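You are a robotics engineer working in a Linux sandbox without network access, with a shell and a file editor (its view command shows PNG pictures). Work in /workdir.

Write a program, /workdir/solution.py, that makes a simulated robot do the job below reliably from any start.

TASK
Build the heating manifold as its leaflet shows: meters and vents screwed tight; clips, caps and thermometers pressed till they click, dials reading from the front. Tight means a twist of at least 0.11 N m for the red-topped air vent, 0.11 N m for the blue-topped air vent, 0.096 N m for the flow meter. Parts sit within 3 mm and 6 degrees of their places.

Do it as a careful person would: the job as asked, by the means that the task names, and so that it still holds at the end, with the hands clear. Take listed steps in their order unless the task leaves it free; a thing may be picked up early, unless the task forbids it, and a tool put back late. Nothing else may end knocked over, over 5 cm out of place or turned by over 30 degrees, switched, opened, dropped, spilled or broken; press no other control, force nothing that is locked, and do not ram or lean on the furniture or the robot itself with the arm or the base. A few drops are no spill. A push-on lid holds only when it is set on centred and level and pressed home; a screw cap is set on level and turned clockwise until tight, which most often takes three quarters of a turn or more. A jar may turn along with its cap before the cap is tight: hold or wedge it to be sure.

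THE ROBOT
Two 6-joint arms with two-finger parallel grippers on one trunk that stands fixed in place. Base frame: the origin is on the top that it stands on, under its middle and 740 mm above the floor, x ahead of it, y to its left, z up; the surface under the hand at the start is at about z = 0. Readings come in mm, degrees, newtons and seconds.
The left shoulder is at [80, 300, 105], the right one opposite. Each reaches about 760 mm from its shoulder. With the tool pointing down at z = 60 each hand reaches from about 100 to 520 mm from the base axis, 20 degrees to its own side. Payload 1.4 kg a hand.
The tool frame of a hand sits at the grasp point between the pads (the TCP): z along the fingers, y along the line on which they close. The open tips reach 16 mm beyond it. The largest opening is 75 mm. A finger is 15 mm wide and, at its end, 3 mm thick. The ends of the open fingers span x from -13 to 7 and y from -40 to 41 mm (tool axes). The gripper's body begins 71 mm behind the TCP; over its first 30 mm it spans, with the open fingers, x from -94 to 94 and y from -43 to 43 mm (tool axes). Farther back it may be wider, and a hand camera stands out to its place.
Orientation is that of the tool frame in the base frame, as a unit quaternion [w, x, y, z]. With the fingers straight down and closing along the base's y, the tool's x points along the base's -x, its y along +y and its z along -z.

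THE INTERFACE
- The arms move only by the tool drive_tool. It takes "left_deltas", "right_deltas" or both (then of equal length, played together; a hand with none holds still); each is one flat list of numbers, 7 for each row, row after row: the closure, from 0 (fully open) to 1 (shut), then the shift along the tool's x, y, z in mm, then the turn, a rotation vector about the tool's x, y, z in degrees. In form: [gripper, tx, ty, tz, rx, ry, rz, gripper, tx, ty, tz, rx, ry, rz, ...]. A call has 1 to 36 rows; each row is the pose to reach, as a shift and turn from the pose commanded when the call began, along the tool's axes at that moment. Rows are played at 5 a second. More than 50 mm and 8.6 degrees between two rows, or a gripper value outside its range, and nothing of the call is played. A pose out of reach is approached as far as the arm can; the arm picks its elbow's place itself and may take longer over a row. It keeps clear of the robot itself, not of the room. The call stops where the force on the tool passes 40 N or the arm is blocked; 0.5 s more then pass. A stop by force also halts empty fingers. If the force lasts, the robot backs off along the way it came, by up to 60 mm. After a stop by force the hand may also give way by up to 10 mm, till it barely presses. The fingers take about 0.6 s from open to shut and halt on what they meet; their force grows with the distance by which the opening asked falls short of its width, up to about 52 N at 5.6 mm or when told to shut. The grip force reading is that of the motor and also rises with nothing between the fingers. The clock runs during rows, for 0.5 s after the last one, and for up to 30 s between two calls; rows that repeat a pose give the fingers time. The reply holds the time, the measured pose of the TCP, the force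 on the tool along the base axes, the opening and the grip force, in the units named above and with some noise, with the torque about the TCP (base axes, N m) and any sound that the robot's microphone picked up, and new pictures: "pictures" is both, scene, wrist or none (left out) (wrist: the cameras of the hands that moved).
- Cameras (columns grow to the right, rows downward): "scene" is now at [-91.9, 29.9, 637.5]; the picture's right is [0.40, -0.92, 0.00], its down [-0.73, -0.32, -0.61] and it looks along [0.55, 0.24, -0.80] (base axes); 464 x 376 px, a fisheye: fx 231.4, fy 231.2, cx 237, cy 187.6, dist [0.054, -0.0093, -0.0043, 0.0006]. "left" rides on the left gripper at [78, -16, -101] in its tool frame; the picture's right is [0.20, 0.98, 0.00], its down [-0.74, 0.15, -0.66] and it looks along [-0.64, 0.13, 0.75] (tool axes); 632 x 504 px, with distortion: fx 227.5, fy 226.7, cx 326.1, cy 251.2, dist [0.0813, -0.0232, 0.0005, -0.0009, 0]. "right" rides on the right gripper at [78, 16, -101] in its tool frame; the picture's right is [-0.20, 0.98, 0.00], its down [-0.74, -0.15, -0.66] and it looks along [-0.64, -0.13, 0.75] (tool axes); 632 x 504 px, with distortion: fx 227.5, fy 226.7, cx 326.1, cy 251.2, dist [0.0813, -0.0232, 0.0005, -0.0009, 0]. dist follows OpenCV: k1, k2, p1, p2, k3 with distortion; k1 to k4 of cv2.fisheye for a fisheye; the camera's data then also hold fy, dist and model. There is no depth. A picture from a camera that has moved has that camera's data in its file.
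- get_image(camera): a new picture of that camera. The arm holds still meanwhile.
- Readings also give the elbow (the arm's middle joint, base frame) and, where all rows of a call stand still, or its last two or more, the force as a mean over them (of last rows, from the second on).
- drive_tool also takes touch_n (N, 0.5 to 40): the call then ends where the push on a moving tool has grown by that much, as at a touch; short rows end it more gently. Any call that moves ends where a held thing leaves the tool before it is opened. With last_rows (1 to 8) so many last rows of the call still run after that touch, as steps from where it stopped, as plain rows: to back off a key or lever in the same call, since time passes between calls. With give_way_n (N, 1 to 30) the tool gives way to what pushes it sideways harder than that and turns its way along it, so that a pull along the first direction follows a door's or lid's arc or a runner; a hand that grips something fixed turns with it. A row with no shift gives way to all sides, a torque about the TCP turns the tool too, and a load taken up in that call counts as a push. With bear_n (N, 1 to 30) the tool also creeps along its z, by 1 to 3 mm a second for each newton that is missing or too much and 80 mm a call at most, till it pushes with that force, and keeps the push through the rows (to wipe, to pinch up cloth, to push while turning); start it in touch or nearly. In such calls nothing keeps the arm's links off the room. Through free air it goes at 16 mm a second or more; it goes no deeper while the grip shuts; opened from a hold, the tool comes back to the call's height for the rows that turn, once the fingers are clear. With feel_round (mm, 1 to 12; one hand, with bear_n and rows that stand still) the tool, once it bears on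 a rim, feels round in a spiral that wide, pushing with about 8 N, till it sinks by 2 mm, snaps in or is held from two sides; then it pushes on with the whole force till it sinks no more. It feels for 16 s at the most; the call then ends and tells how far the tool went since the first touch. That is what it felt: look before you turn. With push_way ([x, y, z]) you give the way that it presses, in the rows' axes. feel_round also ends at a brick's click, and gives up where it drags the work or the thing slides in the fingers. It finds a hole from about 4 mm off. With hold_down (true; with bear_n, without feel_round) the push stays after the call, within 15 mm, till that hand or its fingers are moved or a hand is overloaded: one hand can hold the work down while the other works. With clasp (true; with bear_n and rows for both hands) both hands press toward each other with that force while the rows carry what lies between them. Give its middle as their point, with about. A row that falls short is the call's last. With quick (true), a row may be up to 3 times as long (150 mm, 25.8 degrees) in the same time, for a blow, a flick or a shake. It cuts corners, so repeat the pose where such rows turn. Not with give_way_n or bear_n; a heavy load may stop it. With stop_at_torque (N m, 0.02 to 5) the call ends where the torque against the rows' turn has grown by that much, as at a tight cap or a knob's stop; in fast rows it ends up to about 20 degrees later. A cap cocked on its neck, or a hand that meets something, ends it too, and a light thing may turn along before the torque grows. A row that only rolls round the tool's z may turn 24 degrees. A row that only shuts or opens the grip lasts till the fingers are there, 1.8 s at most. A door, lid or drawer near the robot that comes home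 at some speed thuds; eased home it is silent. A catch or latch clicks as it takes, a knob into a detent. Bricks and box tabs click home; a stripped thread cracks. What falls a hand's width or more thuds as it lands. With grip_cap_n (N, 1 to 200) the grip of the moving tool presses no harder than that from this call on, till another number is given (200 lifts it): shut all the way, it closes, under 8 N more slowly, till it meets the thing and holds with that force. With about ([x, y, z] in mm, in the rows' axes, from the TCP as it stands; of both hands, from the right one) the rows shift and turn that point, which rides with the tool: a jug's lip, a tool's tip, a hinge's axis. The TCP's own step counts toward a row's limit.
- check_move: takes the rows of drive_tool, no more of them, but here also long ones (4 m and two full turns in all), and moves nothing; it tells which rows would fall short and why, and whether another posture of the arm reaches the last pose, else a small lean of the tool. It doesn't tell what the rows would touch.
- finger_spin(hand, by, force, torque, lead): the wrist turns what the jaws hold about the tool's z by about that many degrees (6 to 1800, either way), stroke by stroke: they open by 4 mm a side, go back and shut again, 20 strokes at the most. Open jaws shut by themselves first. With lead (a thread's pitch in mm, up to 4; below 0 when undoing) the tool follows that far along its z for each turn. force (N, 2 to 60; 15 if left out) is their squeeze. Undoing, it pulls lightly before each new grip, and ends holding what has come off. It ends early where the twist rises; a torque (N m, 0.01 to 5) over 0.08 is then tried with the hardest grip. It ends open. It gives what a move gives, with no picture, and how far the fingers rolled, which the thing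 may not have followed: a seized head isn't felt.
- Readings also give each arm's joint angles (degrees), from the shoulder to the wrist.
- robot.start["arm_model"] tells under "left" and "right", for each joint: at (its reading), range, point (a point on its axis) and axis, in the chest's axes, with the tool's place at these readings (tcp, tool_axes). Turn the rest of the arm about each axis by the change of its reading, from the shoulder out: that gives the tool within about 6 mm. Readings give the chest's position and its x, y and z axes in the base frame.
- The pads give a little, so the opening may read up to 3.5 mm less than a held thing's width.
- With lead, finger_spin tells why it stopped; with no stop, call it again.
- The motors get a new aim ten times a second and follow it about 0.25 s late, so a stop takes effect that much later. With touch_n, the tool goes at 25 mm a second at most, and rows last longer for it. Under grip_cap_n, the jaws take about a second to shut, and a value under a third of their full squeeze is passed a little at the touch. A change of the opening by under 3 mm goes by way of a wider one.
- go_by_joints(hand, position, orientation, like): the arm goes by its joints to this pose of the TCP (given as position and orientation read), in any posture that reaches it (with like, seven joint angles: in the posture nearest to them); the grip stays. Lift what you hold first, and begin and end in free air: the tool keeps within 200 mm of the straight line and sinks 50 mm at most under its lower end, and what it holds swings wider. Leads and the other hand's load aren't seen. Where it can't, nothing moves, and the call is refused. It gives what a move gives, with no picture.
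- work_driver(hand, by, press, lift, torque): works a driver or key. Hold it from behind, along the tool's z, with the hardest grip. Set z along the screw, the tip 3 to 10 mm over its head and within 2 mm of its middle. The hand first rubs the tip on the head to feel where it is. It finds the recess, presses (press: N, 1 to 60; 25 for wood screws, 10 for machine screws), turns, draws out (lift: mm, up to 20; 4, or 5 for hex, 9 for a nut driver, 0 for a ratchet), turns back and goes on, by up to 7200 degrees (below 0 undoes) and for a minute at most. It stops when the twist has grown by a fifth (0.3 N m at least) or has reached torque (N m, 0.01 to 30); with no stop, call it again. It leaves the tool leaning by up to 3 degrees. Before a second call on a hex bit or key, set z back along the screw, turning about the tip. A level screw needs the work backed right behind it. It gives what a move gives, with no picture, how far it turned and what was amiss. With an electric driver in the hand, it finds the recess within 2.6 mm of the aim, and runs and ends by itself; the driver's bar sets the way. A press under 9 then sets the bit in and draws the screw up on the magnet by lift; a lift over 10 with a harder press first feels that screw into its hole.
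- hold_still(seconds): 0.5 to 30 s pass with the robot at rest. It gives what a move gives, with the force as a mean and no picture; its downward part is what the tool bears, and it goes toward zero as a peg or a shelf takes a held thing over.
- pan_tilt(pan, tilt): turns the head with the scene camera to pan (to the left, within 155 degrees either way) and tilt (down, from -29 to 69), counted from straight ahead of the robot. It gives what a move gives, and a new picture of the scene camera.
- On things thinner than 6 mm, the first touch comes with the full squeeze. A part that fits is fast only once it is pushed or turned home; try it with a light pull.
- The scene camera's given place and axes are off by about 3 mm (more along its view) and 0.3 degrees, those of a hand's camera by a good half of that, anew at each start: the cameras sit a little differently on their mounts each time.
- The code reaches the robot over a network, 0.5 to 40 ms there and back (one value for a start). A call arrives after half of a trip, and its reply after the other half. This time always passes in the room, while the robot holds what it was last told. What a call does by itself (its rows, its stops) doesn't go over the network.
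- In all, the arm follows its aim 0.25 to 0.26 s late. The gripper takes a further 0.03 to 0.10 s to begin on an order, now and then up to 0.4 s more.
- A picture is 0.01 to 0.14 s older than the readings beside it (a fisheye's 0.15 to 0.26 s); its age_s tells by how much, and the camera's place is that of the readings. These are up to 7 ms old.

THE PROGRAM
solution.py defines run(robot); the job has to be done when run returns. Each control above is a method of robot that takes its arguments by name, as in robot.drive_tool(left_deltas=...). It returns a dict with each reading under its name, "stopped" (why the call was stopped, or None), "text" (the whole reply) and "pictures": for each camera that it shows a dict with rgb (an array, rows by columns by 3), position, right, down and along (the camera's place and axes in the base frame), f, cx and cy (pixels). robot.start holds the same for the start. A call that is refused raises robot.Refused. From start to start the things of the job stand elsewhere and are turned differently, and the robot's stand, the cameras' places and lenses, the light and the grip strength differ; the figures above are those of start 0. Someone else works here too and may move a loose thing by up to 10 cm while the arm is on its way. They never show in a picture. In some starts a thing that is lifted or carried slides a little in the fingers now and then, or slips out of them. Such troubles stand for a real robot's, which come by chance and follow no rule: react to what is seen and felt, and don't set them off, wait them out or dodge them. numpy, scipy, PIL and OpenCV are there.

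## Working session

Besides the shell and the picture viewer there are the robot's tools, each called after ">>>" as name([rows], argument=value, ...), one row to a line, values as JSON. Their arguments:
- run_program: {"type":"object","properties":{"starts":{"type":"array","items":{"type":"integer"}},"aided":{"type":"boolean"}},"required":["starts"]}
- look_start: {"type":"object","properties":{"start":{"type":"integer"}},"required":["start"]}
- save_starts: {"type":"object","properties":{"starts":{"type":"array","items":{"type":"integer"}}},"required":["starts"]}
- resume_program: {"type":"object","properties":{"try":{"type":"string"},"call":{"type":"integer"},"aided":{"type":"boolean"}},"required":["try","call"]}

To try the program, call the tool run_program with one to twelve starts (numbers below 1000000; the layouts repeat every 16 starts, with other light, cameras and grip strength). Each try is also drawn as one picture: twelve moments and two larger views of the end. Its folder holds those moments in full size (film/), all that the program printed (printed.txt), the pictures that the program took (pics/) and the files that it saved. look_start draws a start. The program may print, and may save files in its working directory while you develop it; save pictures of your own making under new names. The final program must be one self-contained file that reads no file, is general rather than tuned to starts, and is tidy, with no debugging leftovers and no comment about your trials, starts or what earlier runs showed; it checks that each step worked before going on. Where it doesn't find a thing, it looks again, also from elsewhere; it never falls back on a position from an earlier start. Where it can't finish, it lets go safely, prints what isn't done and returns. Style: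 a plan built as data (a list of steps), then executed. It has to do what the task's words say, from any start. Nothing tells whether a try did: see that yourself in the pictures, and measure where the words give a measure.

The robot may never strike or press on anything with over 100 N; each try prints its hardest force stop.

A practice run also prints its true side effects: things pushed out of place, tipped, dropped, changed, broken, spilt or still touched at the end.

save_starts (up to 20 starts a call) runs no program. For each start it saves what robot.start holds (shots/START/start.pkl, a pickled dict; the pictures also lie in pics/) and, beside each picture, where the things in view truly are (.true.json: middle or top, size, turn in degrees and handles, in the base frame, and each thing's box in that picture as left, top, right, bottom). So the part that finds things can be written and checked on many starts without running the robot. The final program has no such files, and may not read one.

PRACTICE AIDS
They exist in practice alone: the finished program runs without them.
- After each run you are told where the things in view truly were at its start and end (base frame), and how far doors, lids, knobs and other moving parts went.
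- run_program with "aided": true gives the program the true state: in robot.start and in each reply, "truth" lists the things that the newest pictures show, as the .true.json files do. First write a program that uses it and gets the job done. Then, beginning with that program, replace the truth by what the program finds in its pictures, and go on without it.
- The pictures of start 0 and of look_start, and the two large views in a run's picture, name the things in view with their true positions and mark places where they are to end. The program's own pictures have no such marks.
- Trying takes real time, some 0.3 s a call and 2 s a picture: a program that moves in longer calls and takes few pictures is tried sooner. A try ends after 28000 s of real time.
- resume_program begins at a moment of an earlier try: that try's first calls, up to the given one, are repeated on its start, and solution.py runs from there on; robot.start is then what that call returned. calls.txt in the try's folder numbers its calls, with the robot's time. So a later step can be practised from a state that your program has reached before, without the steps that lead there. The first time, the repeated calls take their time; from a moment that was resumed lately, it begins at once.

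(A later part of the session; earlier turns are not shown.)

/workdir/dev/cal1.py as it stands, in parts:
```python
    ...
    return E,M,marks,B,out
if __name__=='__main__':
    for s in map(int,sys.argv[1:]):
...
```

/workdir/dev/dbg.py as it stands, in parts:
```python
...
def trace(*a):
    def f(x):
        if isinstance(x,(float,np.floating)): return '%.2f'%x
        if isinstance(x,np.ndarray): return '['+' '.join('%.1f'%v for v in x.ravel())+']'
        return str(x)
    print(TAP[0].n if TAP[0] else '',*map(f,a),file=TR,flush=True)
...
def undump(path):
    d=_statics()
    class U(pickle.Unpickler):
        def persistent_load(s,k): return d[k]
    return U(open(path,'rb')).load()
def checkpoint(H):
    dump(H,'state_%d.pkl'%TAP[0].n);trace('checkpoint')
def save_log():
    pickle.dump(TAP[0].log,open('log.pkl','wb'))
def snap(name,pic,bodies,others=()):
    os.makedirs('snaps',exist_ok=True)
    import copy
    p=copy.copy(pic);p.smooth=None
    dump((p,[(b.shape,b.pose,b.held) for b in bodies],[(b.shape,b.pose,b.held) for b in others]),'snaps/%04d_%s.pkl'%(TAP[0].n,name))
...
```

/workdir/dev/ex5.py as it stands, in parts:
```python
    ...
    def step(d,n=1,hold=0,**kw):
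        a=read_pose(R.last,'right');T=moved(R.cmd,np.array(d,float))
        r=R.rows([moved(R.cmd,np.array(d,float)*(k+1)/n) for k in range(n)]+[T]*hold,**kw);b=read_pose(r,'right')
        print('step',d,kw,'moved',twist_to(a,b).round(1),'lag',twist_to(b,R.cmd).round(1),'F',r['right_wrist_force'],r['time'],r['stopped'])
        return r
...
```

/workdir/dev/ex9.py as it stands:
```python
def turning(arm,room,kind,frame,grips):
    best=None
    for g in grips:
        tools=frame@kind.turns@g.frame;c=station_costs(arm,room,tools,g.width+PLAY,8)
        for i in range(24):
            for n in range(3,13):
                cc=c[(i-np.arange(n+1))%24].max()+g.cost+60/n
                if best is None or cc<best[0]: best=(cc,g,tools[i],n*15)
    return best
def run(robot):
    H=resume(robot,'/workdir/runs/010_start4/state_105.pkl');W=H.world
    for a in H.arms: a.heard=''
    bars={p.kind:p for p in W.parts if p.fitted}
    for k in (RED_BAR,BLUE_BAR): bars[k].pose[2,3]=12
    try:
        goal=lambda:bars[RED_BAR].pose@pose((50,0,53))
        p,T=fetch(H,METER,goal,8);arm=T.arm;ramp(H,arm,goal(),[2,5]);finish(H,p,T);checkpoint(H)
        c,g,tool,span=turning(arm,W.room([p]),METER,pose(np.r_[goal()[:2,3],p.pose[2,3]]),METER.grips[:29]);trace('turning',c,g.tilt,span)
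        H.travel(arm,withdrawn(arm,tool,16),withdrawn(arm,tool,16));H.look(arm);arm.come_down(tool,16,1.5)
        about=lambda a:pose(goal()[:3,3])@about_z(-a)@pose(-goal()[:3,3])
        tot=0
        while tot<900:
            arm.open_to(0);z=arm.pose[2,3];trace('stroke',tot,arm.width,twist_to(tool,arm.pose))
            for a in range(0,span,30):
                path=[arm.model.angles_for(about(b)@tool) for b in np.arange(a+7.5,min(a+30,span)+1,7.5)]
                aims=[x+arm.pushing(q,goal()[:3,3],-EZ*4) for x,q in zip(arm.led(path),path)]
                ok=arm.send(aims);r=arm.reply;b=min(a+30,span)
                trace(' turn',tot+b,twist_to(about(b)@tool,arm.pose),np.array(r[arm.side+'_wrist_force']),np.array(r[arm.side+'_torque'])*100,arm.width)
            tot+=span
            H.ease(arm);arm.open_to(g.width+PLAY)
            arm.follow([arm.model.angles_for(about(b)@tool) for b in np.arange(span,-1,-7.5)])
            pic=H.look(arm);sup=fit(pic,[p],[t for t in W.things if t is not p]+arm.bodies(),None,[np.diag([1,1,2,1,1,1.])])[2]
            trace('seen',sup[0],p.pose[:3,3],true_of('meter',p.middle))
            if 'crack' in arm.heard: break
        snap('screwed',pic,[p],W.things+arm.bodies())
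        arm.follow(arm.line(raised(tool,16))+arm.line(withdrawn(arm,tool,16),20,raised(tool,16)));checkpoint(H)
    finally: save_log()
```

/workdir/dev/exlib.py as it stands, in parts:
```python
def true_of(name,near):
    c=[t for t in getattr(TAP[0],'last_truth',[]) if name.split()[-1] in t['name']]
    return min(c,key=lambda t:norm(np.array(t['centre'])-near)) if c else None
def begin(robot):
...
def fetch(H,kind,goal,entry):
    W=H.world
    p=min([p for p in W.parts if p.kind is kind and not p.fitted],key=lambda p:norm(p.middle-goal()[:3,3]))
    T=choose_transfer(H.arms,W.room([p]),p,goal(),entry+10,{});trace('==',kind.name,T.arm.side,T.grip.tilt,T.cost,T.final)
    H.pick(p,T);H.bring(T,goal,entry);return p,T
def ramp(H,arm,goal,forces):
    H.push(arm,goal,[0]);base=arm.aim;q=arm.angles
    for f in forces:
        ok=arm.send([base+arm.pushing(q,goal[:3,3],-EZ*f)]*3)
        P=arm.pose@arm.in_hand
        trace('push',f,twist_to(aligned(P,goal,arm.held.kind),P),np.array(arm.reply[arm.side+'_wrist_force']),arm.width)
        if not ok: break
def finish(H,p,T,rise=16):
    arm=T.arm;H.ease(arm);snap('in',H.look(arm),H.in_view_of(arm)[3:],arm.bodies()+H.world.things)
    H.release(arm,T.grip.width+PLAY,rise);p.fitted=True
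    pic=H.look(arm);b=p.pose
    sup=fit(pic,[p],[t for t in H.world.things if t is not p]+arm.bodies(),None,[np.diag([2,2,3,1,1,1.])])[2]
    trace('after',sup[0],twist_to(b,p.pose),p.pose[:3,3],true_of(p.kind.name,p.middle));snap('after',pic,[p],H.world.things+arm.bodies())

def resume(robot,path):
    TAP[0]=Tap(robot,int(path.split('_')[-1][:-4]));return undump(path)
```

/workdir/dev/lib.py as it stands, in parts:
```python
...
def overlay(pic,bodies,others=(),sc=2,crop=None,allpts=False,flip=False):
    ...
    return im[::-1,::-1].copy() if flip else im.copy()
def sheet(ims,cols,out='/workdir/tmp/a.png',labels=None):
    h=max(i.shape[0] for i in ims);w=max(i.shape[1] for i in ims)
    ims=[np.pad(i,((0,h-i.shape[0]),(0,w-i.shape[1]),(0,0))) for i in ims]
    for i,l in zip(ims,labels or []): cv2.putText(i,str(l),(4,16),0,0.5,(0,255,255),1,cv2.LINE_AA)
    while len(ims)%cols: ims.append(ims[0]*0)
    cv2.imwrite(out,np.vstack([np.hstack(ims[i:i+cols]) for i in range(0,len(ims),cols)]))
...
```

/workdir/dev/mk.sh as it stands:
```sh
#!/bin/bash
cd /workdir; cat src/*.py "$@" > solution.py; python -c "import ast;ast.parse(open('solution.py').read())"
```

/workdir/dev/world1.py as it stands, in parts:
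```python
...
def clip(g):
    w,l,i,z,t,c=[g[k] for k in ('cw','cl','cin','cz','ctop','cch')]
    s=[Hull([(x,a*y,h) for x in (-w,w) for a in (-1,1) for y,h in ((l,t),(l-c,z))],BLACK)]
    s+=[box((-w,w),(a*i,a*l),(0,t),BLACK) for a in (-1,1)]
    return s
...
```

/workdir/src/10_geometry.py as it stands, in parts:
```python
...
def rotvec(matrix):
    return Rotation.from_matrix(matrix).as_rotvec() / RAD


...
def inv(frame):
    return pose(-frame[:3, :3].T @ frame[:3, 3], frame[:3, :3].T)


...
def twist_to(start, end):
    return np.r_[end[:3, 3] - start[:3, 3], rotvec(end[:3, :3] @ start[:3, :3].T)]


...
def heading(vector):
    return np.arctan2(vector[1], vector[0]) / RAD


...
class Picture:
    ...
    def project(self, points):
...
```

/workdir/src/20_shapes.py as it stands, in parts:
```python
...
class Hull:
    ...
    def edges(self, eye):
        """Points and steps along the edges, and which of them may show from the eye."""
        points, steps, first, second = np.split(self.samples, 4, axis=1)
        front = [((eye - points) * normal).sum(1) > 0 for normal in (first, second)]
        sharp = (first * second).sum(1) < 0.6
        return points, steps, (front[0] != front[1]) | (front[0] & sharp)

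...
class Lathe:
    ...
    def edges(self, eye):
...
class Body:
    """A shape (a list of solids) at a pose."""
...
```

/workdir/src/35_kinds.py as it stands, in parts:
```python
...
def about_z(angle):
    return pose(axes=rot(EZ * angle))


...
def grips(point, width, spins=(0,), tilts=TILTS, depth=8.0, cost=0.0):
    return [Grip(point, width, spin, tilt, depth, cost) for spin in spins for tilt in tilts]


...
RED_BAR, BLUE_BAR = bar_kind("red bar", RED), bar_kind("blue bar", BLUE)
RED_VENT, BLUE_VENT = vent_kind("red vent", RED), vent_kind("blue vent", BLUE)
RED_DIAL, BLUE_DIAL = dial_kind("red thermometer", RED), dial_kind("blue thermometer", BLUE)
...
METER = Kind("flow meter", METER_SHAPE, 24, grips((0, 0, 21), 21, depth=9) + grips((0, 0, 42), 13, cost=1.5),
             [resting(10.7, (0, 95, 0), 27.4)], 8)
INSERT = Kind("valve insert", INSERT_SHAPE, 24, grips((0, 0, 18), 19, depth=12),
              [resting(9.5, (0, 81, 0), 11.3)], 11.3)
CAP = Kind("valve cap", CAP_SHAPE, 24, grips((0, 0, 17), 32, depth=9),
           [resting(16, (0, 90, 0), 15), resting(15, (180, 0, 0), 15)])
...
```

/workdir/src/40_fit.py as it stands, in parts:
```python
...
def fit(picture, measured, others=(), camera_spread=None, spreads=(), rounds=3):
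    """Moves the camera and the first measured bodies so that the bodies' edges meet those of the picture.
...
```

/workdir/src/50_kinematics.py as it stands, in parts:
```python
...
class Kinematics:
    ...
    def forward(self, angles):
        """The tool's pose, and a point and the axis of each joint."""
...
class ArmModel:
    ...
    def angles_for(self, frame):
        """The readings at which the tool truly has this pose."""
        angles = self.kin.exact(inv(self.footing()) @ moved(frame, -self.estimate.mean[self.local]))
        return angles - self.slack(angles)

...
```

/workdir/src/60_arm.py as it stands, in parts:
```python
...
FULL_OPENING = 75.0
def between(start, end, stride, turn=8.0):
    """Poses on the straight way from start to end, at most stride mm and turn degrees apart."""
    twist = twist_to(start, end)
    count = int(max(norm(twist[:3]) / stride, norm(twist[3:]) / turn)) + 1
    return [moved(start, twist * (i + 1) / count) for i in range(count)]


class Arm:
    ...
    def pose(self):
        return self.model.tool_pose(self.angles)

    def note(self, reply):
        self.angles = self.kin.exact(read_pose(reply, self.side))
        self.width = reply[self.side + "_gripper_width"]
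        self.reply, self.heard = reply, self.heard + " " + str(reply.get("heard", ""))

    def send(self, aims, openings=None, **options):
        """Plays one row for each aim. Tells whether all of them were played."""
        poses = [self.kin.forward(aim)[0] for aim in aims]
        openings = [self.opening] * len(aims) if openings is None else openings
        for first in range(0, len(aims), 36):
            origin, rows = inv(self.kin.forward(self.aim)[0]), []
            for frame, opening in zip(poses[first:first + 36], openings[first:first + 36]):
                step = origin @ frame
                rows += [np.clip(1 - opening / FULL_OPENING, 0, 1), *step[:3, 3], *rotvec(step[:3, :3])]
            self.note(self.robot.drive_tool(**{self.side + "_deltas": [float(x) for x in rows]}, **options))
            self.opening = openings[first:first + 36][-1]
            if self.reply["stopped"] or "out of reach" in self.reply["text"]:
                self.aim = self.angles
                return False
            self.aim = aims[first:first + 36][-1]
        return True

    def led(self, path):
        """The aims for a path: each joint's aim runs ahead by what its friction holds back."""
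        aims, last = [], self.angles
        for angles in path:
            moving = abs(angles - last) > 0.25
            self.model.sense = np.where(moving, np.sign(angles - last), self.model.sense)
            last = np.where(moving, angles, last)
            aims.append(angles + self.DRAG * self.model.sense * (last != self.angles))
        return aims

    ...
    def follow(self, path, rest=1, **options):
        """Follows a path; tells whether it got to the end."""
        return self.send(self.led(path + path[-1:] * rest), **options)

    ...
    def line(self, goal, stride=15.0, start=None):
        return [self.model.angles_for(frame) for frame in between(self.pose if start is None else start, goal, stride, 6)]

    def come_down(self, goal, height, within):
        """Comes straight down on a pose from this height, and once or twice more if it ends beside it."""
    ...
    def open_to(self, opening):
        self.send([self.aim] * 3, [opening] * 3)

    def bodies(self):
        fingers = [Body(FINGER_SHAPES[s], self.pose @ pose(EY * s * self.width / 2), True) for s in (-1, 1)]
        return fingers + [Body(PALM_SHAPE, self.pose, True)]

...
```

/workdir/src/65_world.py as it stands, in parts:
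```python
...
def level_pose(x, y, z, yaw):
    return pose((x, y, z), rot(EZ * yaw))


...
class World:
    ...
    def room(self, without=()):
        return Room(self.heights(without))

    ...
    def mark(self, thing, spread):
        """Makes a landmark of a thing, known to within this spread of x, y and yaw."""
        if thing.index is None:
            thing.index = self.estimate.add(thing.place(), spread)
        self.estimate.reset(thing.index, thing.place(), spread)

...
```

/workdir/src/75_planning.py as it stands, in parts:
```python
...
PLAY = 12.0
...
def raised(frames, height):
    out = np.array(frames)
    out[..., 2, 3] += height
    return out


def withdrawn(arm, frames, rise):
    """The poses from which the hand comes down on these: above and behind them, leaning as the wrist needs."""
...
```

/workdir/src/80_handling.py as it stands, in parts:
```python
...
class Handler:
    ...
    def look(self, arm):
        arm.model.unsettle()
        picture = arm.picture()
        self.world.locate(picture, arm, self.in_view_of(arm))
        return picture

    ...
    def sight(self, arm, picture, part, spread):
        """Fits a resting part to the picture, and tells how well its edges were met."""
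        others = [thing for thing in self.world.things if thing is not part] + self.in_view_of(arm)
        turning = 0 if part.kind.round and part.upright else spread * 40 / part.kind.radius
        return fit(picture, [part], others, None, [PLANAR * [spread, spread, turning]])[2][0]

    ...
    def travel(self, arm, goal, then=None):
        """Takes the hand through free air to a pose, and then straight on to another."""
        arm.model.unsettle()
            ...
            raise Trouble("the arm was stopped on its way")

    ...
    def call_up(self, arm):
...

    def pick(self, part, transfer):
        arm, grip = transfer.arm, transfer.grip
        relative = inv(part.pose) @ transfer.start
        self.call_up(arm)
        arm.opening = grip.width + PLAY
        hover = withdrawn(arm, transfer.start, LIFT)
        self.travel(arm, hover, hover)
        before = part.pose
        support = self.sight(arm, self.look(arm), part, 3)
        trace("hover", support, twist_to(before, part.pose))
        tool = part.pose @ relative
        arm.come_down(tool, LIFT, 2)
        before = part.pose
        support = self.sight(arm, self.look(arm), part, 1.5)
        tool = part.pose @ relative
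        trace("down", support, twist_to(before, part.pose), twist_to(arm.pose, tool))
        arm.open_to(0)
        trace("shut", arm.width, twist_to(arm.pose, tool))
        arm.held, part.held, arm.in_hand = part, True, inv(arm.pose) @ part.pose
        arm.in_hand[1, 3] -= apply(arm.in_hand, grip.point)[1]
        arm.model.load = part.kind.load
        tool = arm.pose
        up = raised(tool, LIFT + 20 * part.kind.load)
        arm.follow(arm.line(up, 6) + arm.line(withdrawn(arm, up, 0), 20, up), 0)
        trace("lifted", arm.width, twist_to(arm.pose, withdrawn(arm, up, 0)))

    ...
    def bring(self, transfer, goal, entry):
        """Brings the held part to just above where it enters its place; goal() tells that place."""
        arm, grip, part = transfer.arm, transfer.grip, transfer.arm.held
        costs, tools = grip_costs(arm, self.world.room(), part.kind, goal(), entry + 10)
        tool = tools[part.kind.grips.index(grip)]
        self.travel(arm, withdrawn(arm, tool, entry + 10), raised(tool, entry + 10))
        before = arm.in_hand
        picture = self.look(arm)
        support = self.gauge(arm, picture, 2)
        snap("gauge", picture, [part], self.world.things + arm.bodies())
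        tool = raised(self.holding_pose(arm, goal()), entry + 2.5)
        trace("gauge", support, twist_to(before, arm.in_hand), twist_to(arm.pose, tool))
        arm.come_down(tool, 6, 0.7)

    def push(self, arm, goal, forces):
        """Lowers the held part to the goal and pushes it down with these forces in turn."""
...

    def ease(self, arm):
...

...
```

```bash
cd /workdir; export OMP_NUM_THREADS=1 OPENBLAS_NUM_THREADS=1; python - <<'E'
p='/workdir/src/60_arm.py';s=open(p).read()
a=s.index("    def send(");b=s.index("    def led(")
s=s[:a]+'''    def send(self, aims, **options):
        """Plays a row for each aim, and more where they lie far apart. Tells whether all were played."""
        frames = [self.kin.forward(aim)[0] for aim in [self.aim, *aims]]
        rows = [frame for a, b in zip(frames, frames[1:]) for frame in between(a, b, 49, 8.5)]
        closure, origin = float(np.clip(1 - self.opening / FULL_OPENING, 0, 1)), frames[0]
        for first in range(0, len(rows), 36):
            steps = inv(origin) @ np.array(rows[first:first + 36])
            deltas = [float(x) for step in steps for x in (closure, *step[:3, 3], *rotvec(step[:3, :3]))]
            self.note(self.robot.drive_tool(**{self.side + "_deltas": deltas}, **options))
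            if self.reply["stopped"] or "out of reach" in self.reply["text"]:
                self.aim = self.angles
                return False
            origin = origin @ steps[-1]
        self.aim = aims[-1]
        return True

'''+s[b:]
s=s.replace("        self.send([self.aim] * 3, [opening] * 3)","        self.opening = opening\n        self.send([self.aim] * 2)")
open(p,'w').write(s)
E
cat > dev/snapv.py <<'E'
from lib import *
os.chdir('/workdir/tmp');exec(open('/workdir/dev/dbg.py').read());os.chdir('/workdir')
def loadsnap(f):
    p,B,O=undump(f);p.smooth=cv2.GaussianBlur(p.rgb.astype(np.float32),(0,0),0.6)
    return p,[Body(*b) for b in B],[Body(*b) for b in O]
def tile(f,size=330,raw=False):
    p,B,O=loadsnap(f);px=p.project(B[0].edges(p.pose[:3,3])[0]);c=(px.min(0)+px.max(0))/2;h=max(np.ptp(px,axis=0).max()/2+18,45)
    sc=size/2/h
    im=overlay(p,[] if raw else B,O,sc,(c[0]-h,c[1]-h,c[0]+h,c[1]+h),flip=True)
    return cv2.resize(im,(size,size))
if __name__=='__main__':
    fs=[f for a in sys.argv[1:] for f in sorted(glob.glob(a))]
    sheet([tile(f) for f in fs],4,labels=[os.path.basename(f)[:-4] for f in fs])
E
python dev/snapv.py 'runs/010_start4/snaps/*' 'runs/012_start4/snaps/*'
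python - <<'E'
s=open('/workdir/dev/ex9.py').read()
s=s.replace("'/workdir/runs/010_start4/state_105.pkl'","'/workdir/runs/012_start4/state_122.pkl'")
s=s.replace("        p,T=fetch(H,METER,goal,8);arm=T.arm;ramp(H,arm,goal(),[2,5]);finish(H,p,T);checkpoint(H)\n","        p=[p for p in W.parts if p.fitted and p.kind is METER][0];arm=H.arms[1]\n")
s=s.replace("n in range(3,13)","n in range(3,9)").replace("tot<900","tot<800")
open('/workdir/dev/ex9.py','w').write(s)
E
dev/mk.sh dev/aid.py dev/dbg.py dev/exlib.py dev/ex9.py; tail -3 runs/012_start4/calls.txt; head -3 runs/012_start4/calls.txt
```

```text
134 204.8 s drive_tool
135 204.8 s get_image
136 206.3 s drive_tool
1 3.3 s drive_tool
2 6.9 s drive_tool
3 11.7 s drive_toolTraceback (most recent call last):
  File "/workdir/dev/snapv.py", line 13, in <module>
    sheet([tile(f) for f in fs],4,labels=[os.path.basename(f)[:-4] for f in fs])
           ~~~~^^^
  File "/workdir/dev/snapv.py", line 9, in tile
    im=overlay(p,[] if raw else B,O,sc,(c[0]-h,c[1]-h,c[0]+h,c[1]+h),flip=True)
  File "/workdir/dev/lib.py", line 8, in overlay
    im=cv2.resize(pic.rgb[:,:,::-1].copy(),None,fx=sc,fy=sc,interpolation=cv2.INTER_CUBIC)
cv2.error: OpenCV(4.12.0) /io/opencv/modules/imgproc/src/resize.cpp:4214: error: (-215:Assertion failed) !dsize.empty() in function 'resize'
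```

View /workdir/tmp/a.png

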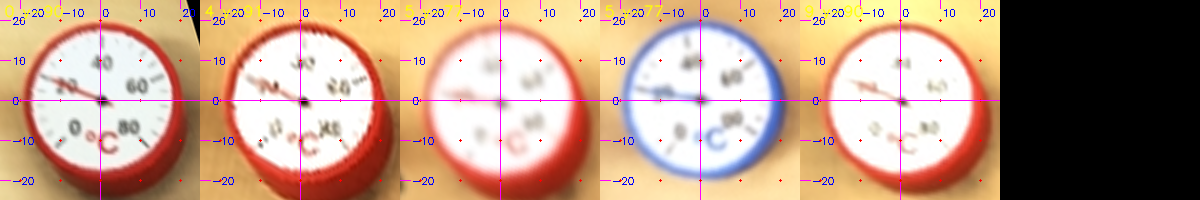

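```bash
cd /workdir; export OMP_NUM_THREADS=1 OPENBLAS_NUM_THREADS=1; sed -i 's/px=p.project(B\[0\].edges(p.pose\[:3,3\])\[0\]);/px=np.clip(p.project(B[0].edges(p.pose[:3,3])[0]),0,p.size);/' dev/snapv.py; python dev/snapv.py 'runs/010_start4/snaps/*' 'runs/012_start4/snaps/*'
```

```text
(no output)
```

View /workdir/tmp/a.png

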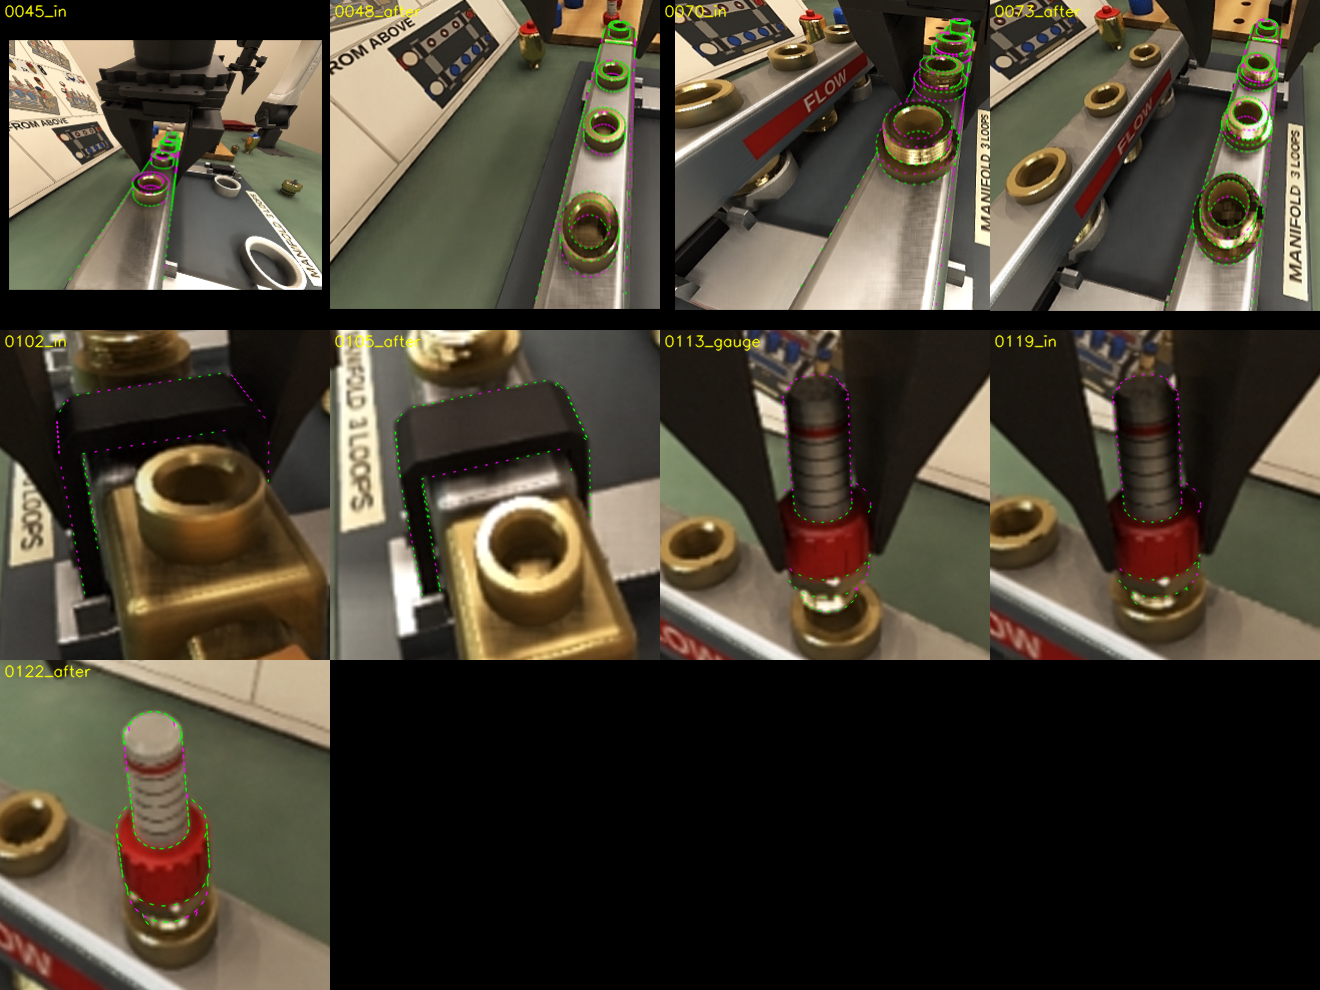

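>>> resume_program(try="012_start4", call=122, aided=true)

```text
start 4: the program ran to its end; ended at 279 s after 67 calls; force stops 0; side effects: none; picture: runs/013_start4/film.png
truly, at the start (base frame, mm): red-ended manifold bar middle [356.0, 479.0, 42.0], turned -1.0 degrees; blue-ended manifold bar middle [355.0, 399.0, 42.0], turned -1.0 degrees; valve insert middle [200.0, -175.0, 15.0], turned 146.0 degrees; valve insert middle [279.0, -414.0, 15.0], turned 89.0 degrees; bar clip middle [276.0, -129.0, 42.0], turned 164.0 degrees; bar clip middle [265.0, -199.0, 42.0], turned -90.0 degrees; bar clip middle [265.0, -261.0, 42.0], turned -90.0 degrees; bar clip middle [265.0, -323.0, 42.0], turned -90.0 degrees; flow meter middle [400.0, -137.0, 38.0], turned -90.0 degrees; flow meter middle [400.0, -199.0, 38.0], turned -90.0 degrees; flow meter middle [400.0, -261.0, 38.0], turned -90.0 degrees; valve cap middle [485.0, -131.0, 32.0], turned -94.0 degrees; valve cap middle [467.0, -199.0, 32.0], turned -90.0 degrees; valve cap middle [467.0, -261.0, 32.0], turned -90.0 degrees; red-topped air vent middle [483.0, -58.0, 30.0], turned 158.0 degrees; blue-topped air vent middle [153.0, -199.0, 30.0], turned 68.0 degrees
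truly, at the end (base frame, mm): red-ended manifold bar middle [383.0, 81.0, 49.0], turned -90.0 degrees; blue-ended manifold bar middle [287.0, 81.0, 49.0], turned -90.0 degrees; valve insert middle [200.0, -175.0, 15.0], turned 146.0 degrees; valve insert middle [186.0, 5.0, 15.0], turned -109.0 degrees; bar clip middle [287.0, -5.0, 45.0], turned -91.0 degrees; bar clip middle [265.0, -199.0, 42.0], turned -90.0 degrees; bar clip middle [265.0, -261.0, 42.0], turned -90.0 degrees; bar clip middle [265.0, -323.0, 42.0], turned -90.0 degrees; flow meter middle [382.0, 30.0, 95.0], turned 163.0 degrees; flow meter middle [400.0, -199.0, 38.0], turned -90.0 degrees; flow meter middle [400.0, -261.0, 38.0], turned -90.0 degrees; valve cap middle [485.0, -131.0, 32.0], turned -94.0 degrees; valve cap middle [467.0, -199.0, 32.0], turned -90.0 degrees; valve cap middle [467.0, -261.0, 32.0], turned -90.0 degrees; red-topped air vent middle [483.0, -58.0, 30.0], turned 158.0 degrees; blue-topped air vent middle [153.0, -199.0, 30.0], turned 68.0 degrees
```

```bash
cd /workdir; cat $(ls -d runs/* | tail -1)/trace.txt
```

```text
122 turning 11.14 22.50 120
125 came [-0.5 0.7 1.3 -0.0 -0.3 0.1]
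126 stroke 0 19.80 [0.5 -0.7 -1.4 -0.1 0.2 -0.1]
127  turn 30 [-0.8 -0.7 -2.0 -0.1 0.4 0.1] [-2.1 -3.3 1.8] [10.0 -5.0 5.0] 19.80
128  turn 60 [-1.2 -0.5 -2.1 0.1 0.7 0.4] [-0.1 -0.9 2.8] [-1.0 -9.0 5.0] 19.80
129  turn 90 [-1.6 0.2 -2.5 -0.0 0.7 0.1] [-3.2 -5.8 -0.5] [30.0 -12.0 9.0] 19.80
130  turn 120 [-1.3 1.3 -2.1 0.3 0.7 -0.4] [-2.0 -3.7 -0.1] [20.0 -8.0 7.0] 19.80
134 seen 0.53 [383.0 29.9 69.3] {'name': 'flow meter', 'centre': [383.0, 30.0, 98.0], 'size': [21.0, 21.0, 57.0], 'yaw': 164.0, 'tilt': 0, 'foot_top_z': [69.0, 126.0]}
135 stroke 120 19.80 [-0.7 1.7 2.5 0.1 -0.3 0.0]
136  turn 150 [0.8 1.0 1.9 0.2 0.0 0.2] [2.0 2.1 5.9] [-13.0 -2.0 9.0] 19.80
137  turn 180 [-0.2 1.6 1.8 0.3 -0.3 0.4] [-1.9 -3.3 2.8] [4.0 0.0 8.0] 19.80
138  turn 210 [-0.1 1.3 1.5 0.1 -0.4 0.4] [-4.6 -5.7 2.2] [2.0 -1.0 8.0] 19.80
139  turn 240 [-0.0 1.0 1.4 -0.0 -0.5 0.3] [-4.6 -7.2 0.9] [-2.0 0.0 11.0] 19.80
143 seen 0.53 [382.9 29.9 68.7] {'name': 'flow meter', 'centre': [383.0, 30.0, 97.0], 'size': [21.0, 21.0, 57.0], 'yaw': 44.0, 'tilt': 0, 'foot_top_z': [69.0, 126.0]}
144 stroke 240 20.10 [-0.9 1.5 2.4 0.2 -0.3 0.2]
145  turn 270 [0.6 -0.1 1.9 0.3 0.1 0.4] [-3.3 -3.0 2.5] [0.0 -11.0 11.0] 20.10
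146  turn 300 [-0.7 1.4 2.3 0.1 -0.2 0.1] [3.8 4.2 5.9] [2.0 -4.0 13.0] 20.10
147  turn 330 [-0.1 0.8 1.7 -0.1 0.0 0.2] [-2.6 -4.8 0.4] [23.0 -14.0 11.0] 20.10
148  turn 360 [-0.5 0.7 1.8 -0.1 -0.4 0.3] [2.4 1.8 4.9] [1.0 -1.0 8.0] 20.10
152 seen 0.56 [382.5 30.0 68.2] {'name': 'flow meter', 'centre': [383.0, 30.0, 97.0], 'size': [21.0, 21.0, 57.0], 'yaw': -76.0, 'tilt': 0, 'foot_top_z': [68.0, 125.0]}
153 stroke 360 19.80 [-1.4 1.3 1.2 -0.2 -0.1 0.0]
154  turn 390 [-1.0 1.0 0.9 0.2 -0.1 0.1] [5.5 5.2 6.9] [-34.0 12.0 9.0] 19.80
155  turn 420 [-0.7 1.0 0.6 0.1 -0.1 -0.3] [3.3 2.5 6.1] [15.0 -7.0 12.0] 19.80
156  turn 450 [-0.5 0.5 0.5 0.1 -0.2 0.2] [-1.2 -1.5 3.3] [8.0 -1.0 6.0] 19.80
157  turn 480 [0.0 0.0 0.5 0.1 -0.0 0.4] [-2.3 -4.4 1.8] [-3.0 -10.0 10.0] 19.80
161 seen 0.56 [382.4 29.8 67.8] {'name': 'flow meter', 'centre': [382.0, 30.0, 96.0], 'size': [21.0, 21.0, 57.0], 'yaw': 164.0, 'tilt': 0, 'foot_top_z': [68.0, 125.0]}
162 stroke 480 19.90 [-1.9 3.2 2.6 0.3 -0.2 0.1]
163  turn 510 [-0.5 3.0 2.2 0.6 -0.1 0.6] [-4.8 -4.2 1.7] [-5.0 1.0 13.0] 19.90
164  turn 540 [0.4 2.4 2.2 0.5 -0.4 0.5] [2.8 2.1 5.5] [-9.0 -3.0 9.0] 19.90
165  turn 570 [1.2 1.8 2.0 0.1 -0.3 0.2] [-3.7 -5.1 1.2] [4.0 -15.0 8.0] 19.90
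166  turn 600 [1.1 0.2 1.7 -0.1 -0.4 0.2] [-5.0 -9.6 0.5] [0.0 -18.0 7.0] 19.90
170 seen 0.55 [382.3 29.9 67.2] {'name': 'flow meter', 'centre': [382.0, 30.0, 96.0], 'size': [21.0, 21.0, 57.0], 'yaw': 44.0, 'tilt': 0, 'foot_top_z': [67.0, 124.0]}
171 stroke 600 19.60 [-1.7 2.1 0.5 -0.3 -0.3 0.0]
172  turn 630 [0.7 -0.2 -0.5 0.5 0.0 0.2] [-4.6 -4.0 1.8] [-21.0 -5.0 9.0] 19.60
173  turn 660 [-0.1 1.3 -0.5 0.2 -0.0 0.1] [-2.6 -3.7 1.7] [10.0 -13.0 9.0] 19.60
174  turn 690 [0.6 0.6 0.1 0.1 -0.2 -0.2] [4.1 4.9 6.2] [0.0 -10.0 9.0] 19.60
175  turn 720 [0.4 0.4 -0.8 -0.1 -0.0 -0.3] [-2.1 -6.0 -0.4] [11.0 -14.0 7.0] 19.60
179 seen 0.55 [382.3 29.9 66.8] {'name': 'flow meter', 'centre': [382.0, 30.0, 95.0], 'size': [21.0, 21.0, 57.0], 'yaw': -77.0, 'tilt': 0, 'foot_top_z': [67.0, 124.0]}
180 stroke 720 19.80 [-1.1 2.2 1.7 0.2 -0.3 -0.1]
181  turn 750 [0.3 1.5 1.3 0.2 0.0 0.3] [5.1 4.4 7.4] [-11.0 -9.0 7.0] 19.80
182  turn 780 [0.5 1.3 1.1 0.4 -0.6 0.2] [4.0 2.4 6.4] [-27.0 13.0 10.0] 19.80
183  turn 810 [1.3 0.8 0.6 -0.1 -0.4 0.2] [-5.1 -8.1 0.1] [38.0 -16.0 15.0] 19.80
184  turn 840 [2.1 -0.8 0.4 -0.3 -0.1 -0.0] [-4.9 -10.1 0.4] [25.0 -24.0 6.0] 19.80
188 seen 0.61 [382.3 29.9 66.2] {'name': 'flow meter', 'centre': [382.0, 30.0, 95.0], 'size': [21.0, 21.0, 57.0], 'yaw': 163.0, 'tilt': 0, 'foot_top_z': [66.0, 123.0]}
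189 checkpoint
```

```bash
cd /workdir; ls runs | tail -3; ls runs/013_start4
cat > dev/ex10.py <<'E'
def run(robot):
    H=resume(robot,'/workdir/runs/013_start4/state_189.pkl');W=H.world
    p=[p for p in W.parts if p.fitted and p.kind is METER][0];arm=H.arms[1];goal=lambda:pose(p.pose[:3,3])
    try:
        c,g,tool,span=turning(arm,W.room([p]),METER,goal(),METER.grips[:29]);trace('turning',c,g.tilt,span)
        H.travel(arm,withdrawn(arm,tool,16),withdrawn(arm,tool,16));H.look(arm);arm.come_down(tool,16,1.5)
        about=lambda a:pose(goal()[:3,3])@about_z(-a)@pose(-goal()[:3,3])
        tot=840
        while tot<1500:
            arm.open_to(0);z=arm.pose[2,3];trace('stroke',tot,arm.width,twist_to(tool,arm.pose))
            for a in range(0,span,30):
                path=[arm.model.angles_for(about(b)@tool) for b in np.arange(a+7.5,min(a+30,span)+1,7.5)]
                ok=arm.follow(path,0);r=arm.reply;b=min(a+30,span)
                trace(' turn',tot+b,twist_to(about(b)@tool,arm.pose),np.array(r[arm.side+'_wrist_force']),np.array(r[arm.side+'_torque'])*100,(true_of('meter',p.middle) or {}).get('yaw'))
            tot+=span
            H.ease(arm);arm.open_to(g.width+PLAY)
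            arm.follow([arm.model.angles_for(about(b)@tool) for b in np.arange(span,-1,-7.5)])
            pic=H.look(arm);sup=fit(pic,[p],[t for t in W.things if t is not p]+arm.bodies(),None,[np.diag([1,1,2,1,1,1.])])[2]
            t=true_of('meter',p.middle);trace('seen',sup[0],p.pose[:3,3],t['yaw'],t['foot_top_z'])
            if 'crack' in arm.heard: break
        snap('screwed',pic,[p],W.things+arm.bodies())
        arm.follow(arm.line(raised(tool,16))+arm.line(withdrawn(arm,tool,16),20,raised(tool,16)));checkpoint(H)
    finally: save_log()
E
python - <<'E'
s=open('/workdir/dev/ex9.py').read()
open('/workdir/dev/exlib.py','a').write(s[:s.index('def run(robot)')])
E
dev/mk.sh dev/aid.py dev/dbg.py dev/exlib.py dev/ex10.py
```

```text
011_start4
012_start4
013_start4
calls.txt
film
film.png
log.pkl
pics
printed.txt
snaps
solution.py
state_189.pkl
trace.txt
```

>>> resume_program(try="013_start4", call=189, aided=true)

```text
start 4: the program ran to its end; ended at 365 s after 60 calls; force stops 0; side effects: none; picture: runs/014_start4/film.png
truly, at the start (base frame, mm): red-ended manifold bar middle [356.0, 479.0, 42.0], turned -1.0 degrees; blue-ended manifold bar middle [355.0, 399.0, 42.0], turned -1.0 degrees; valve insert middle [200.0, -175.0, 15.0], turned 146.0 degrees; valve insert middle [279.0, -414.0, 15.0], turned 89.0 degrees; bar clip middle [276.0, -129.0, 42.0], turned 164.0 degrees; bar clip middle [265.0, -199.0, 42.0], turned -90.0 degrees; bar clip middle [265.0, -261.0, 42.0], turned -90.0 degrees; bar clip middle [265.0, -323.0, 42.0], turned -90.0 degrees; flow meter middle [400.0, -137.0, 38.0], turned -90.0 degrees; flow meter middle [400.0, -199.0, 38.0], turned -90.0 degrees; flow meter middle [400.0, -261.0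, 38.0], turned -90.0 degrees; valve cap middle [485.0, -131.0, 32.0], turned -94.0 degrees; valve cap middle [467.0, -199.0, 32.0], turned -90.0 degrees; valve cap middle [467.0, -261.0, 32.0], turned -90.0 degrees; red-topped air vent middle [483.0, -58.0, 30.0], turned 158.0 degrees; blue-topped air vent middle [153.0, -199.0, 30.0], turned 68.0 degrees
truly, at the end (base frame, mm): red-ended manifold bar middle [383.0, 81.0, 49.0], turned -91.0 degrees; blue-ended manifold bar middle [287.0, 81.0, 49.0], turned -90.0 degrees; valve insert middle [200.0, -175.0, 15.0], turned 146.0 degrees; valve insert middle [186.0, 5.0, 15.0], turned -109.0 degrees; bar clip middle [287.0, -5.0, 45.0], turned -91.0 degrees; bar clip middle [265.0, -199.0, 42.0], turned -90.0 degrees; bar clip middle [265.0, -261.0, 42.0], turned -90.0 degrees; bar clip middle [265.0, -323.0, 42.0], turned -90.0 degrees; flow meter middle [382.0, 30.0, 94.0], turned -76.0 degrees; flow meter middle [400.0, -199.0, 38.0], turned -90.0 degrees; flow meter middle [400.0, -261.0, 38.0], turned -90.0 degrees; valve cap middle [485.0, -131.0, 32.0], turned -94.0 degrees; valve cap middle [467.0, -199.0, 32.0], turned -90.0 degrees; valve cap middle [467.0, -261.0, 32.0], turned -90.0 degrees; red-topped air vent middle [483.0, -58.0, 30.0], turned 158.0 degrees; blue-topped air vent middle [153.0, -199.0, 30.0], turned 68.0 degrees
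```

```bash
cd /workdir; cat $(ls -d runs/* | tail -1)/trace.txt
```

```text
189 turning 11.14 22.50 120
192 came [-2.8 1.6 1.4 0.1 -0.1 0.0]
193 came [1.3 -2.1 0.1 -0.1 -0.0 -0.0]
194 came [-0.1 0.4 -0.1 0.0 0.0 0.2]
195 stroke 840 20.10 [0.2 0.3 -0.8 0.3 -0.2 -0.3]
196  turn 870 [0.1 1.0 -1.0 0.1 0.2 0.2] [1.9 -0.1 -0.6] [16.0 7.0 7.0] 133.00
197  turn 900 [0.6 1.1 -1.0 0.2 0.1 0.3] [-1.1 -2.7 -0.6] [6.0 -6.0 9.0] 103.00
198  turn 930 [1.1 0.8 -0.7 0.1 0.2 0.2] [-5.3 -8.3 1.2] [35.0 -10.0 11.0] 73.00
199  turn 960 [1.3 0.1 -1.2 0.4 -0.1 0.4] [-0.2 -2.6 -0.2] [-3.0 -4.0 9.0] 43.00
203 seen 0.55 [382.3 30.0 65.5] 44.00 [66.0, 123.0]
204 stroke 960 19.90 [-0.6 2.0 1.7 0.1 -0.3 0.4]
205  turn 990 [1.9 0.5 1.6 0.7 -0.1 0.5] [-1.5 -0.7 -0.4] [-25.0 2.0 7.0] 14.00
206  turn 1020 [1.0 1.4 1.8 0.3 -0.4 0.2] [4.7 3.6 3.0] [12.0 -7.0 8.0] -16.00
207  turn 1050 [1.9 0.4 1.3 0.1 -0.3 0.5] [-5.5 -7.4 0.1] [6.0 -13.0 8.0] -46.00
208  turn 1080 [1.2 0.2 1.3 -0.1 -0.4 1.1] [-2.7 -4.3 0.1] [12.0 -7.0 26.0] -76.00
212 seen 0.50 [382.4 29.7 65.1] -75.00 [65.0, 122.0]
213 stroke 1080 20.00 [-0.5 1.5 0.9 0.2 -0.4 0.2]
214  turn 1110 [1.5 4.3 0.9 1.0 -0.8 3.2] [-0.9 -3.0 -0.3] [1.0 0.0 55.0] -76.00
215  turn 1140 [1.4 0.7 1.1 0.1 -0.5 3.1] [-3.4 -4.1 0.3] [0.0 4.0 43.0] -76.00
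216  turn 1170 [0.2 1.3 1.7 -0.2 -0.3 3.2] [5.6 2.9 2.0] [0.0 12.0 58.0] -76.00
217  turn 1200 [4.8 -0.1 1.3 -0.3 -0.5 2.9] [0.1 -2.0 -0.7] [0.0 3.0 50.0] -76.00
221 seen 0.52 [382.4 29.6 65.1] -76.00 [65.0, 122.0]
222 stroke 1200 19.90 [-0.6 0.8 1.7 0.3 -0.2 0.1]
223  turn 1230 [1.0 1.3 2.2 0.7 -0.8 2.7] [4.6 4.2 3.8] [-15.0 17.0 48.0] -76.00
224  turn 1260 [2.0 2.4 2.4 0.5 -1.0 3.4] [3.9 1.2 1.7] [-8.0 7.0 49.0] -76.00
225  turn 1290 [0.5 1.3 2.1 -0.1 -0.3 3.2] [-4.5 -6.8 0.2] [10.0 1.0 57.0] -76.00
226  turn 1320 [3.5 0.0 2.3 -0.2 -0.8 2.6] [2.3 1.1 0.0] [-3.0 8.0 58.0] -76.00
230 seen 0.49 [382.4 29.4 65.2] -76.00 [65.0, 122.0]
231 stroke 1320 20.10 [-0.3 1.3 0.9 0.1 -0.1 0.1]
232  turn 1350 [1.4 0.9 1.4 0.8 -0.5 3.1] [3.2 3.3 2.2] [-9.0 18.0 45.0] -76.00
233  turn 1380 [1.8 3.2 1.4 0.6 -0.8 3.4] [4.3 2.6 3.9] [-3.0 9.0 57.0] -76.00
234  turn 1410 [-0.2 1.5 1.3 -0.2 -0.1 3.3] [1.3 -0.1 -0.3] [9.0 3.0 57.0] -76.00
235  turn 1440 [0.5 0.6 0.8 -0.2 -0.1 3.0] [-4.4 -8.0 -3.9] [19.0 7.0 51.0] -76.00
239 seen 0.52 [382.4 29.3 64.9] -76.00 [65.0, 122.0]
240 stroke 1440 19.80 [-0.3 1.0 1.6 -0.1 -0.4 0.4]
241  turn 1470 [1.4 0.7 2.2 0.3 -0.5 2.9] [3.4 2.7 2.3] [-12.0 10.0 50.0] -76.00
242  turn 1500 [3.4 3.9 1.9 0.6 -1.3 3.5] [-0.2 -2.0 -0.6] [-2.0 -3.0 46.0] -76.00
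243  turn 1530 [5.8 2.2 2.4 0.2 -1.3 2.9] [2.7 1.7 0.1] [2.0 -1.0 58.0] -76.00
244  turn 1560 [4.8 0.3 1.7 -0.4 -0.8 2.8] [-5.1 -9.9 -4.0] [11.0 -3.0 73.0] -76.00
248 seen 0.54 [382.5 29.3 65.0] -76.00 [65.0, 122.0]
249 checkpoint
```

```bash
cd /workdir
cat > dev/ex11.py <<'E'
def screw(H,p,cap):
    W=H.world;goal=lambda:pose(p.pose[:3,3])
    c,g,tool,span,arm=min([(*turning(a,W.room([p]),p.kind,goal(),p.kind.grips[:29]),a) for a in H.arms],key=lambda t:t[0]);trace('turning',arm.side,c,g.tilt,span)
    H.call_up(arm);arm.opening=g.width+PLAY
    H.travel(arm,withdrawn(arm,tool,16),withdrawn(arm,tool,16));H.look(arm);arm.come_down(tool,16,1.5)
    about=lambda a:pose(goal()[:3,3])@about_z(-a)@pose(-goal()[:3,3])
    tot=0;tight=0
    while tot<1900 and tight<3:
        arm.opening=0;arm.send([arm.aim]*2,grip_cap_n=200 if tight else cap)
        path=[arm.model.angles_for(about(b)@tool) for b in np.arange(7.5,span+1,7.5)]
        ok=arm.follow(path,0,stop_at_torque=0.2 if tight<2 else 3);r=arm.reply
        tot+=span;tight+=not ok or tight>=2
        trace(' turn',tot,ok,twist_to(tool,arm.pose),np.array(r[arm.side+'_wrist_force']),np.array(r[arm.side+'_torque'])*100,arm.width,(true_of(p.kind.name,p.middle) or {}).get('yaw'))
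        b=-twist_to(tool,arm.pose)[5]
        arm.open_to(g.width+PLAY)
        arm.follow([arm.model.angles_for(about(b)@tool) for b in np.linspace(b,0,int(b/8)+2)],0)
    pic=H.look(arm);sup=fit(pic,[p],[t for t in W.things if t is not p]+arm.bodies(),None,[np.diag([1,1,3,1,1,1.])])[2]
    trace('seen',sup[0],p.pose[:3,3],true_of(p.kind.name,p.middle))
    snap('screwed',pic,[p],W.things+arm.bodies())
    arm.follow(arm.line(raised(tool,16))+arm.line(withdrawn(arm,tool,16),20,raised(tool,16)));checkpoint(H)
def run(robot):
    H=begin(robot);W=H.world;checkpoint(H)
    try:
        bars={}
        for k,x in ((RED_BAR,48),(BLUE_BAR,-48)):
            goal=lambda:W.plate.pose@level_pose(x,0,12,-90)
            p,T=fetch(H,k,goal,11);ramp(H,T.arm,goal(),[10]);finish(H,p,T)
            p.pose=level_pose(*p.pose[:2,3],12,heading(p.pose[:,0]));W.mark(p,[1,1,.5]);bars[k]=p;checkpoint(H)
        goal=lambda:bars[BLUE_BAR].pose@pose((0,0,54.7))
        p,T=fetch(H,INSERT,goal,11.3);ramp(H,T.arm,goal(),[2,6,12]);finish(H,p,T);checkpoint(H)
        goal=lambda:bars[BLUE_BAR].pose@pose((0,0,57))
        p,T=fetch(H,CAP,goal,27);ramp(H,T.arm,goal(),[2,5,9,14,20]);finish(H,p,T);checkpoint(H)
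        goal=lambda:bars[BLUE_BAR].pose@pose((-121,0,53))
        p,T=fetch(H,BLUE_DIAL,goal,21);ramp(H,T.arm,goal(),[2,5,9,14,20]);finish(H,p,T);checkpoint(H)
        goal=lambda:bars[BLUE_BAR].pose@pose((121,0,56))
        p,T=fetch(H,BLUE_VENT,goal,5);ramp(H,T.arm,goal(),[2,5]);finish(H,p,T);checkpoint(H)
        screw(H,p,27)
    finally: save_log()
E
python - <<'E'
p='/workdir/src/80_handling.py';s=open(p).read()
s=s.replace('''        support = self.sight(arm, self.look(arm), part, 3)
''','''        picture = self.look(arm)
        support = self.sight(arm, picture, part, 3)
        snap("hover", picture, [part], self.world.things + arm.bodies())
''').replace('''        support = self.sight(arm, self.look(arm), part, 1.5)
''','''        picture = self.look(arm)
        support = self.sight(arm, picture, part, 1.5)
        snap("down", picture, [part], self.world.things + arm.bodies())
''')
open(p,'w').write(s)
E
dev/mk.sh dev/aid.py dev/dbg.py dev/exlib.py dev/ex11.py
```

```text
(no output)
```

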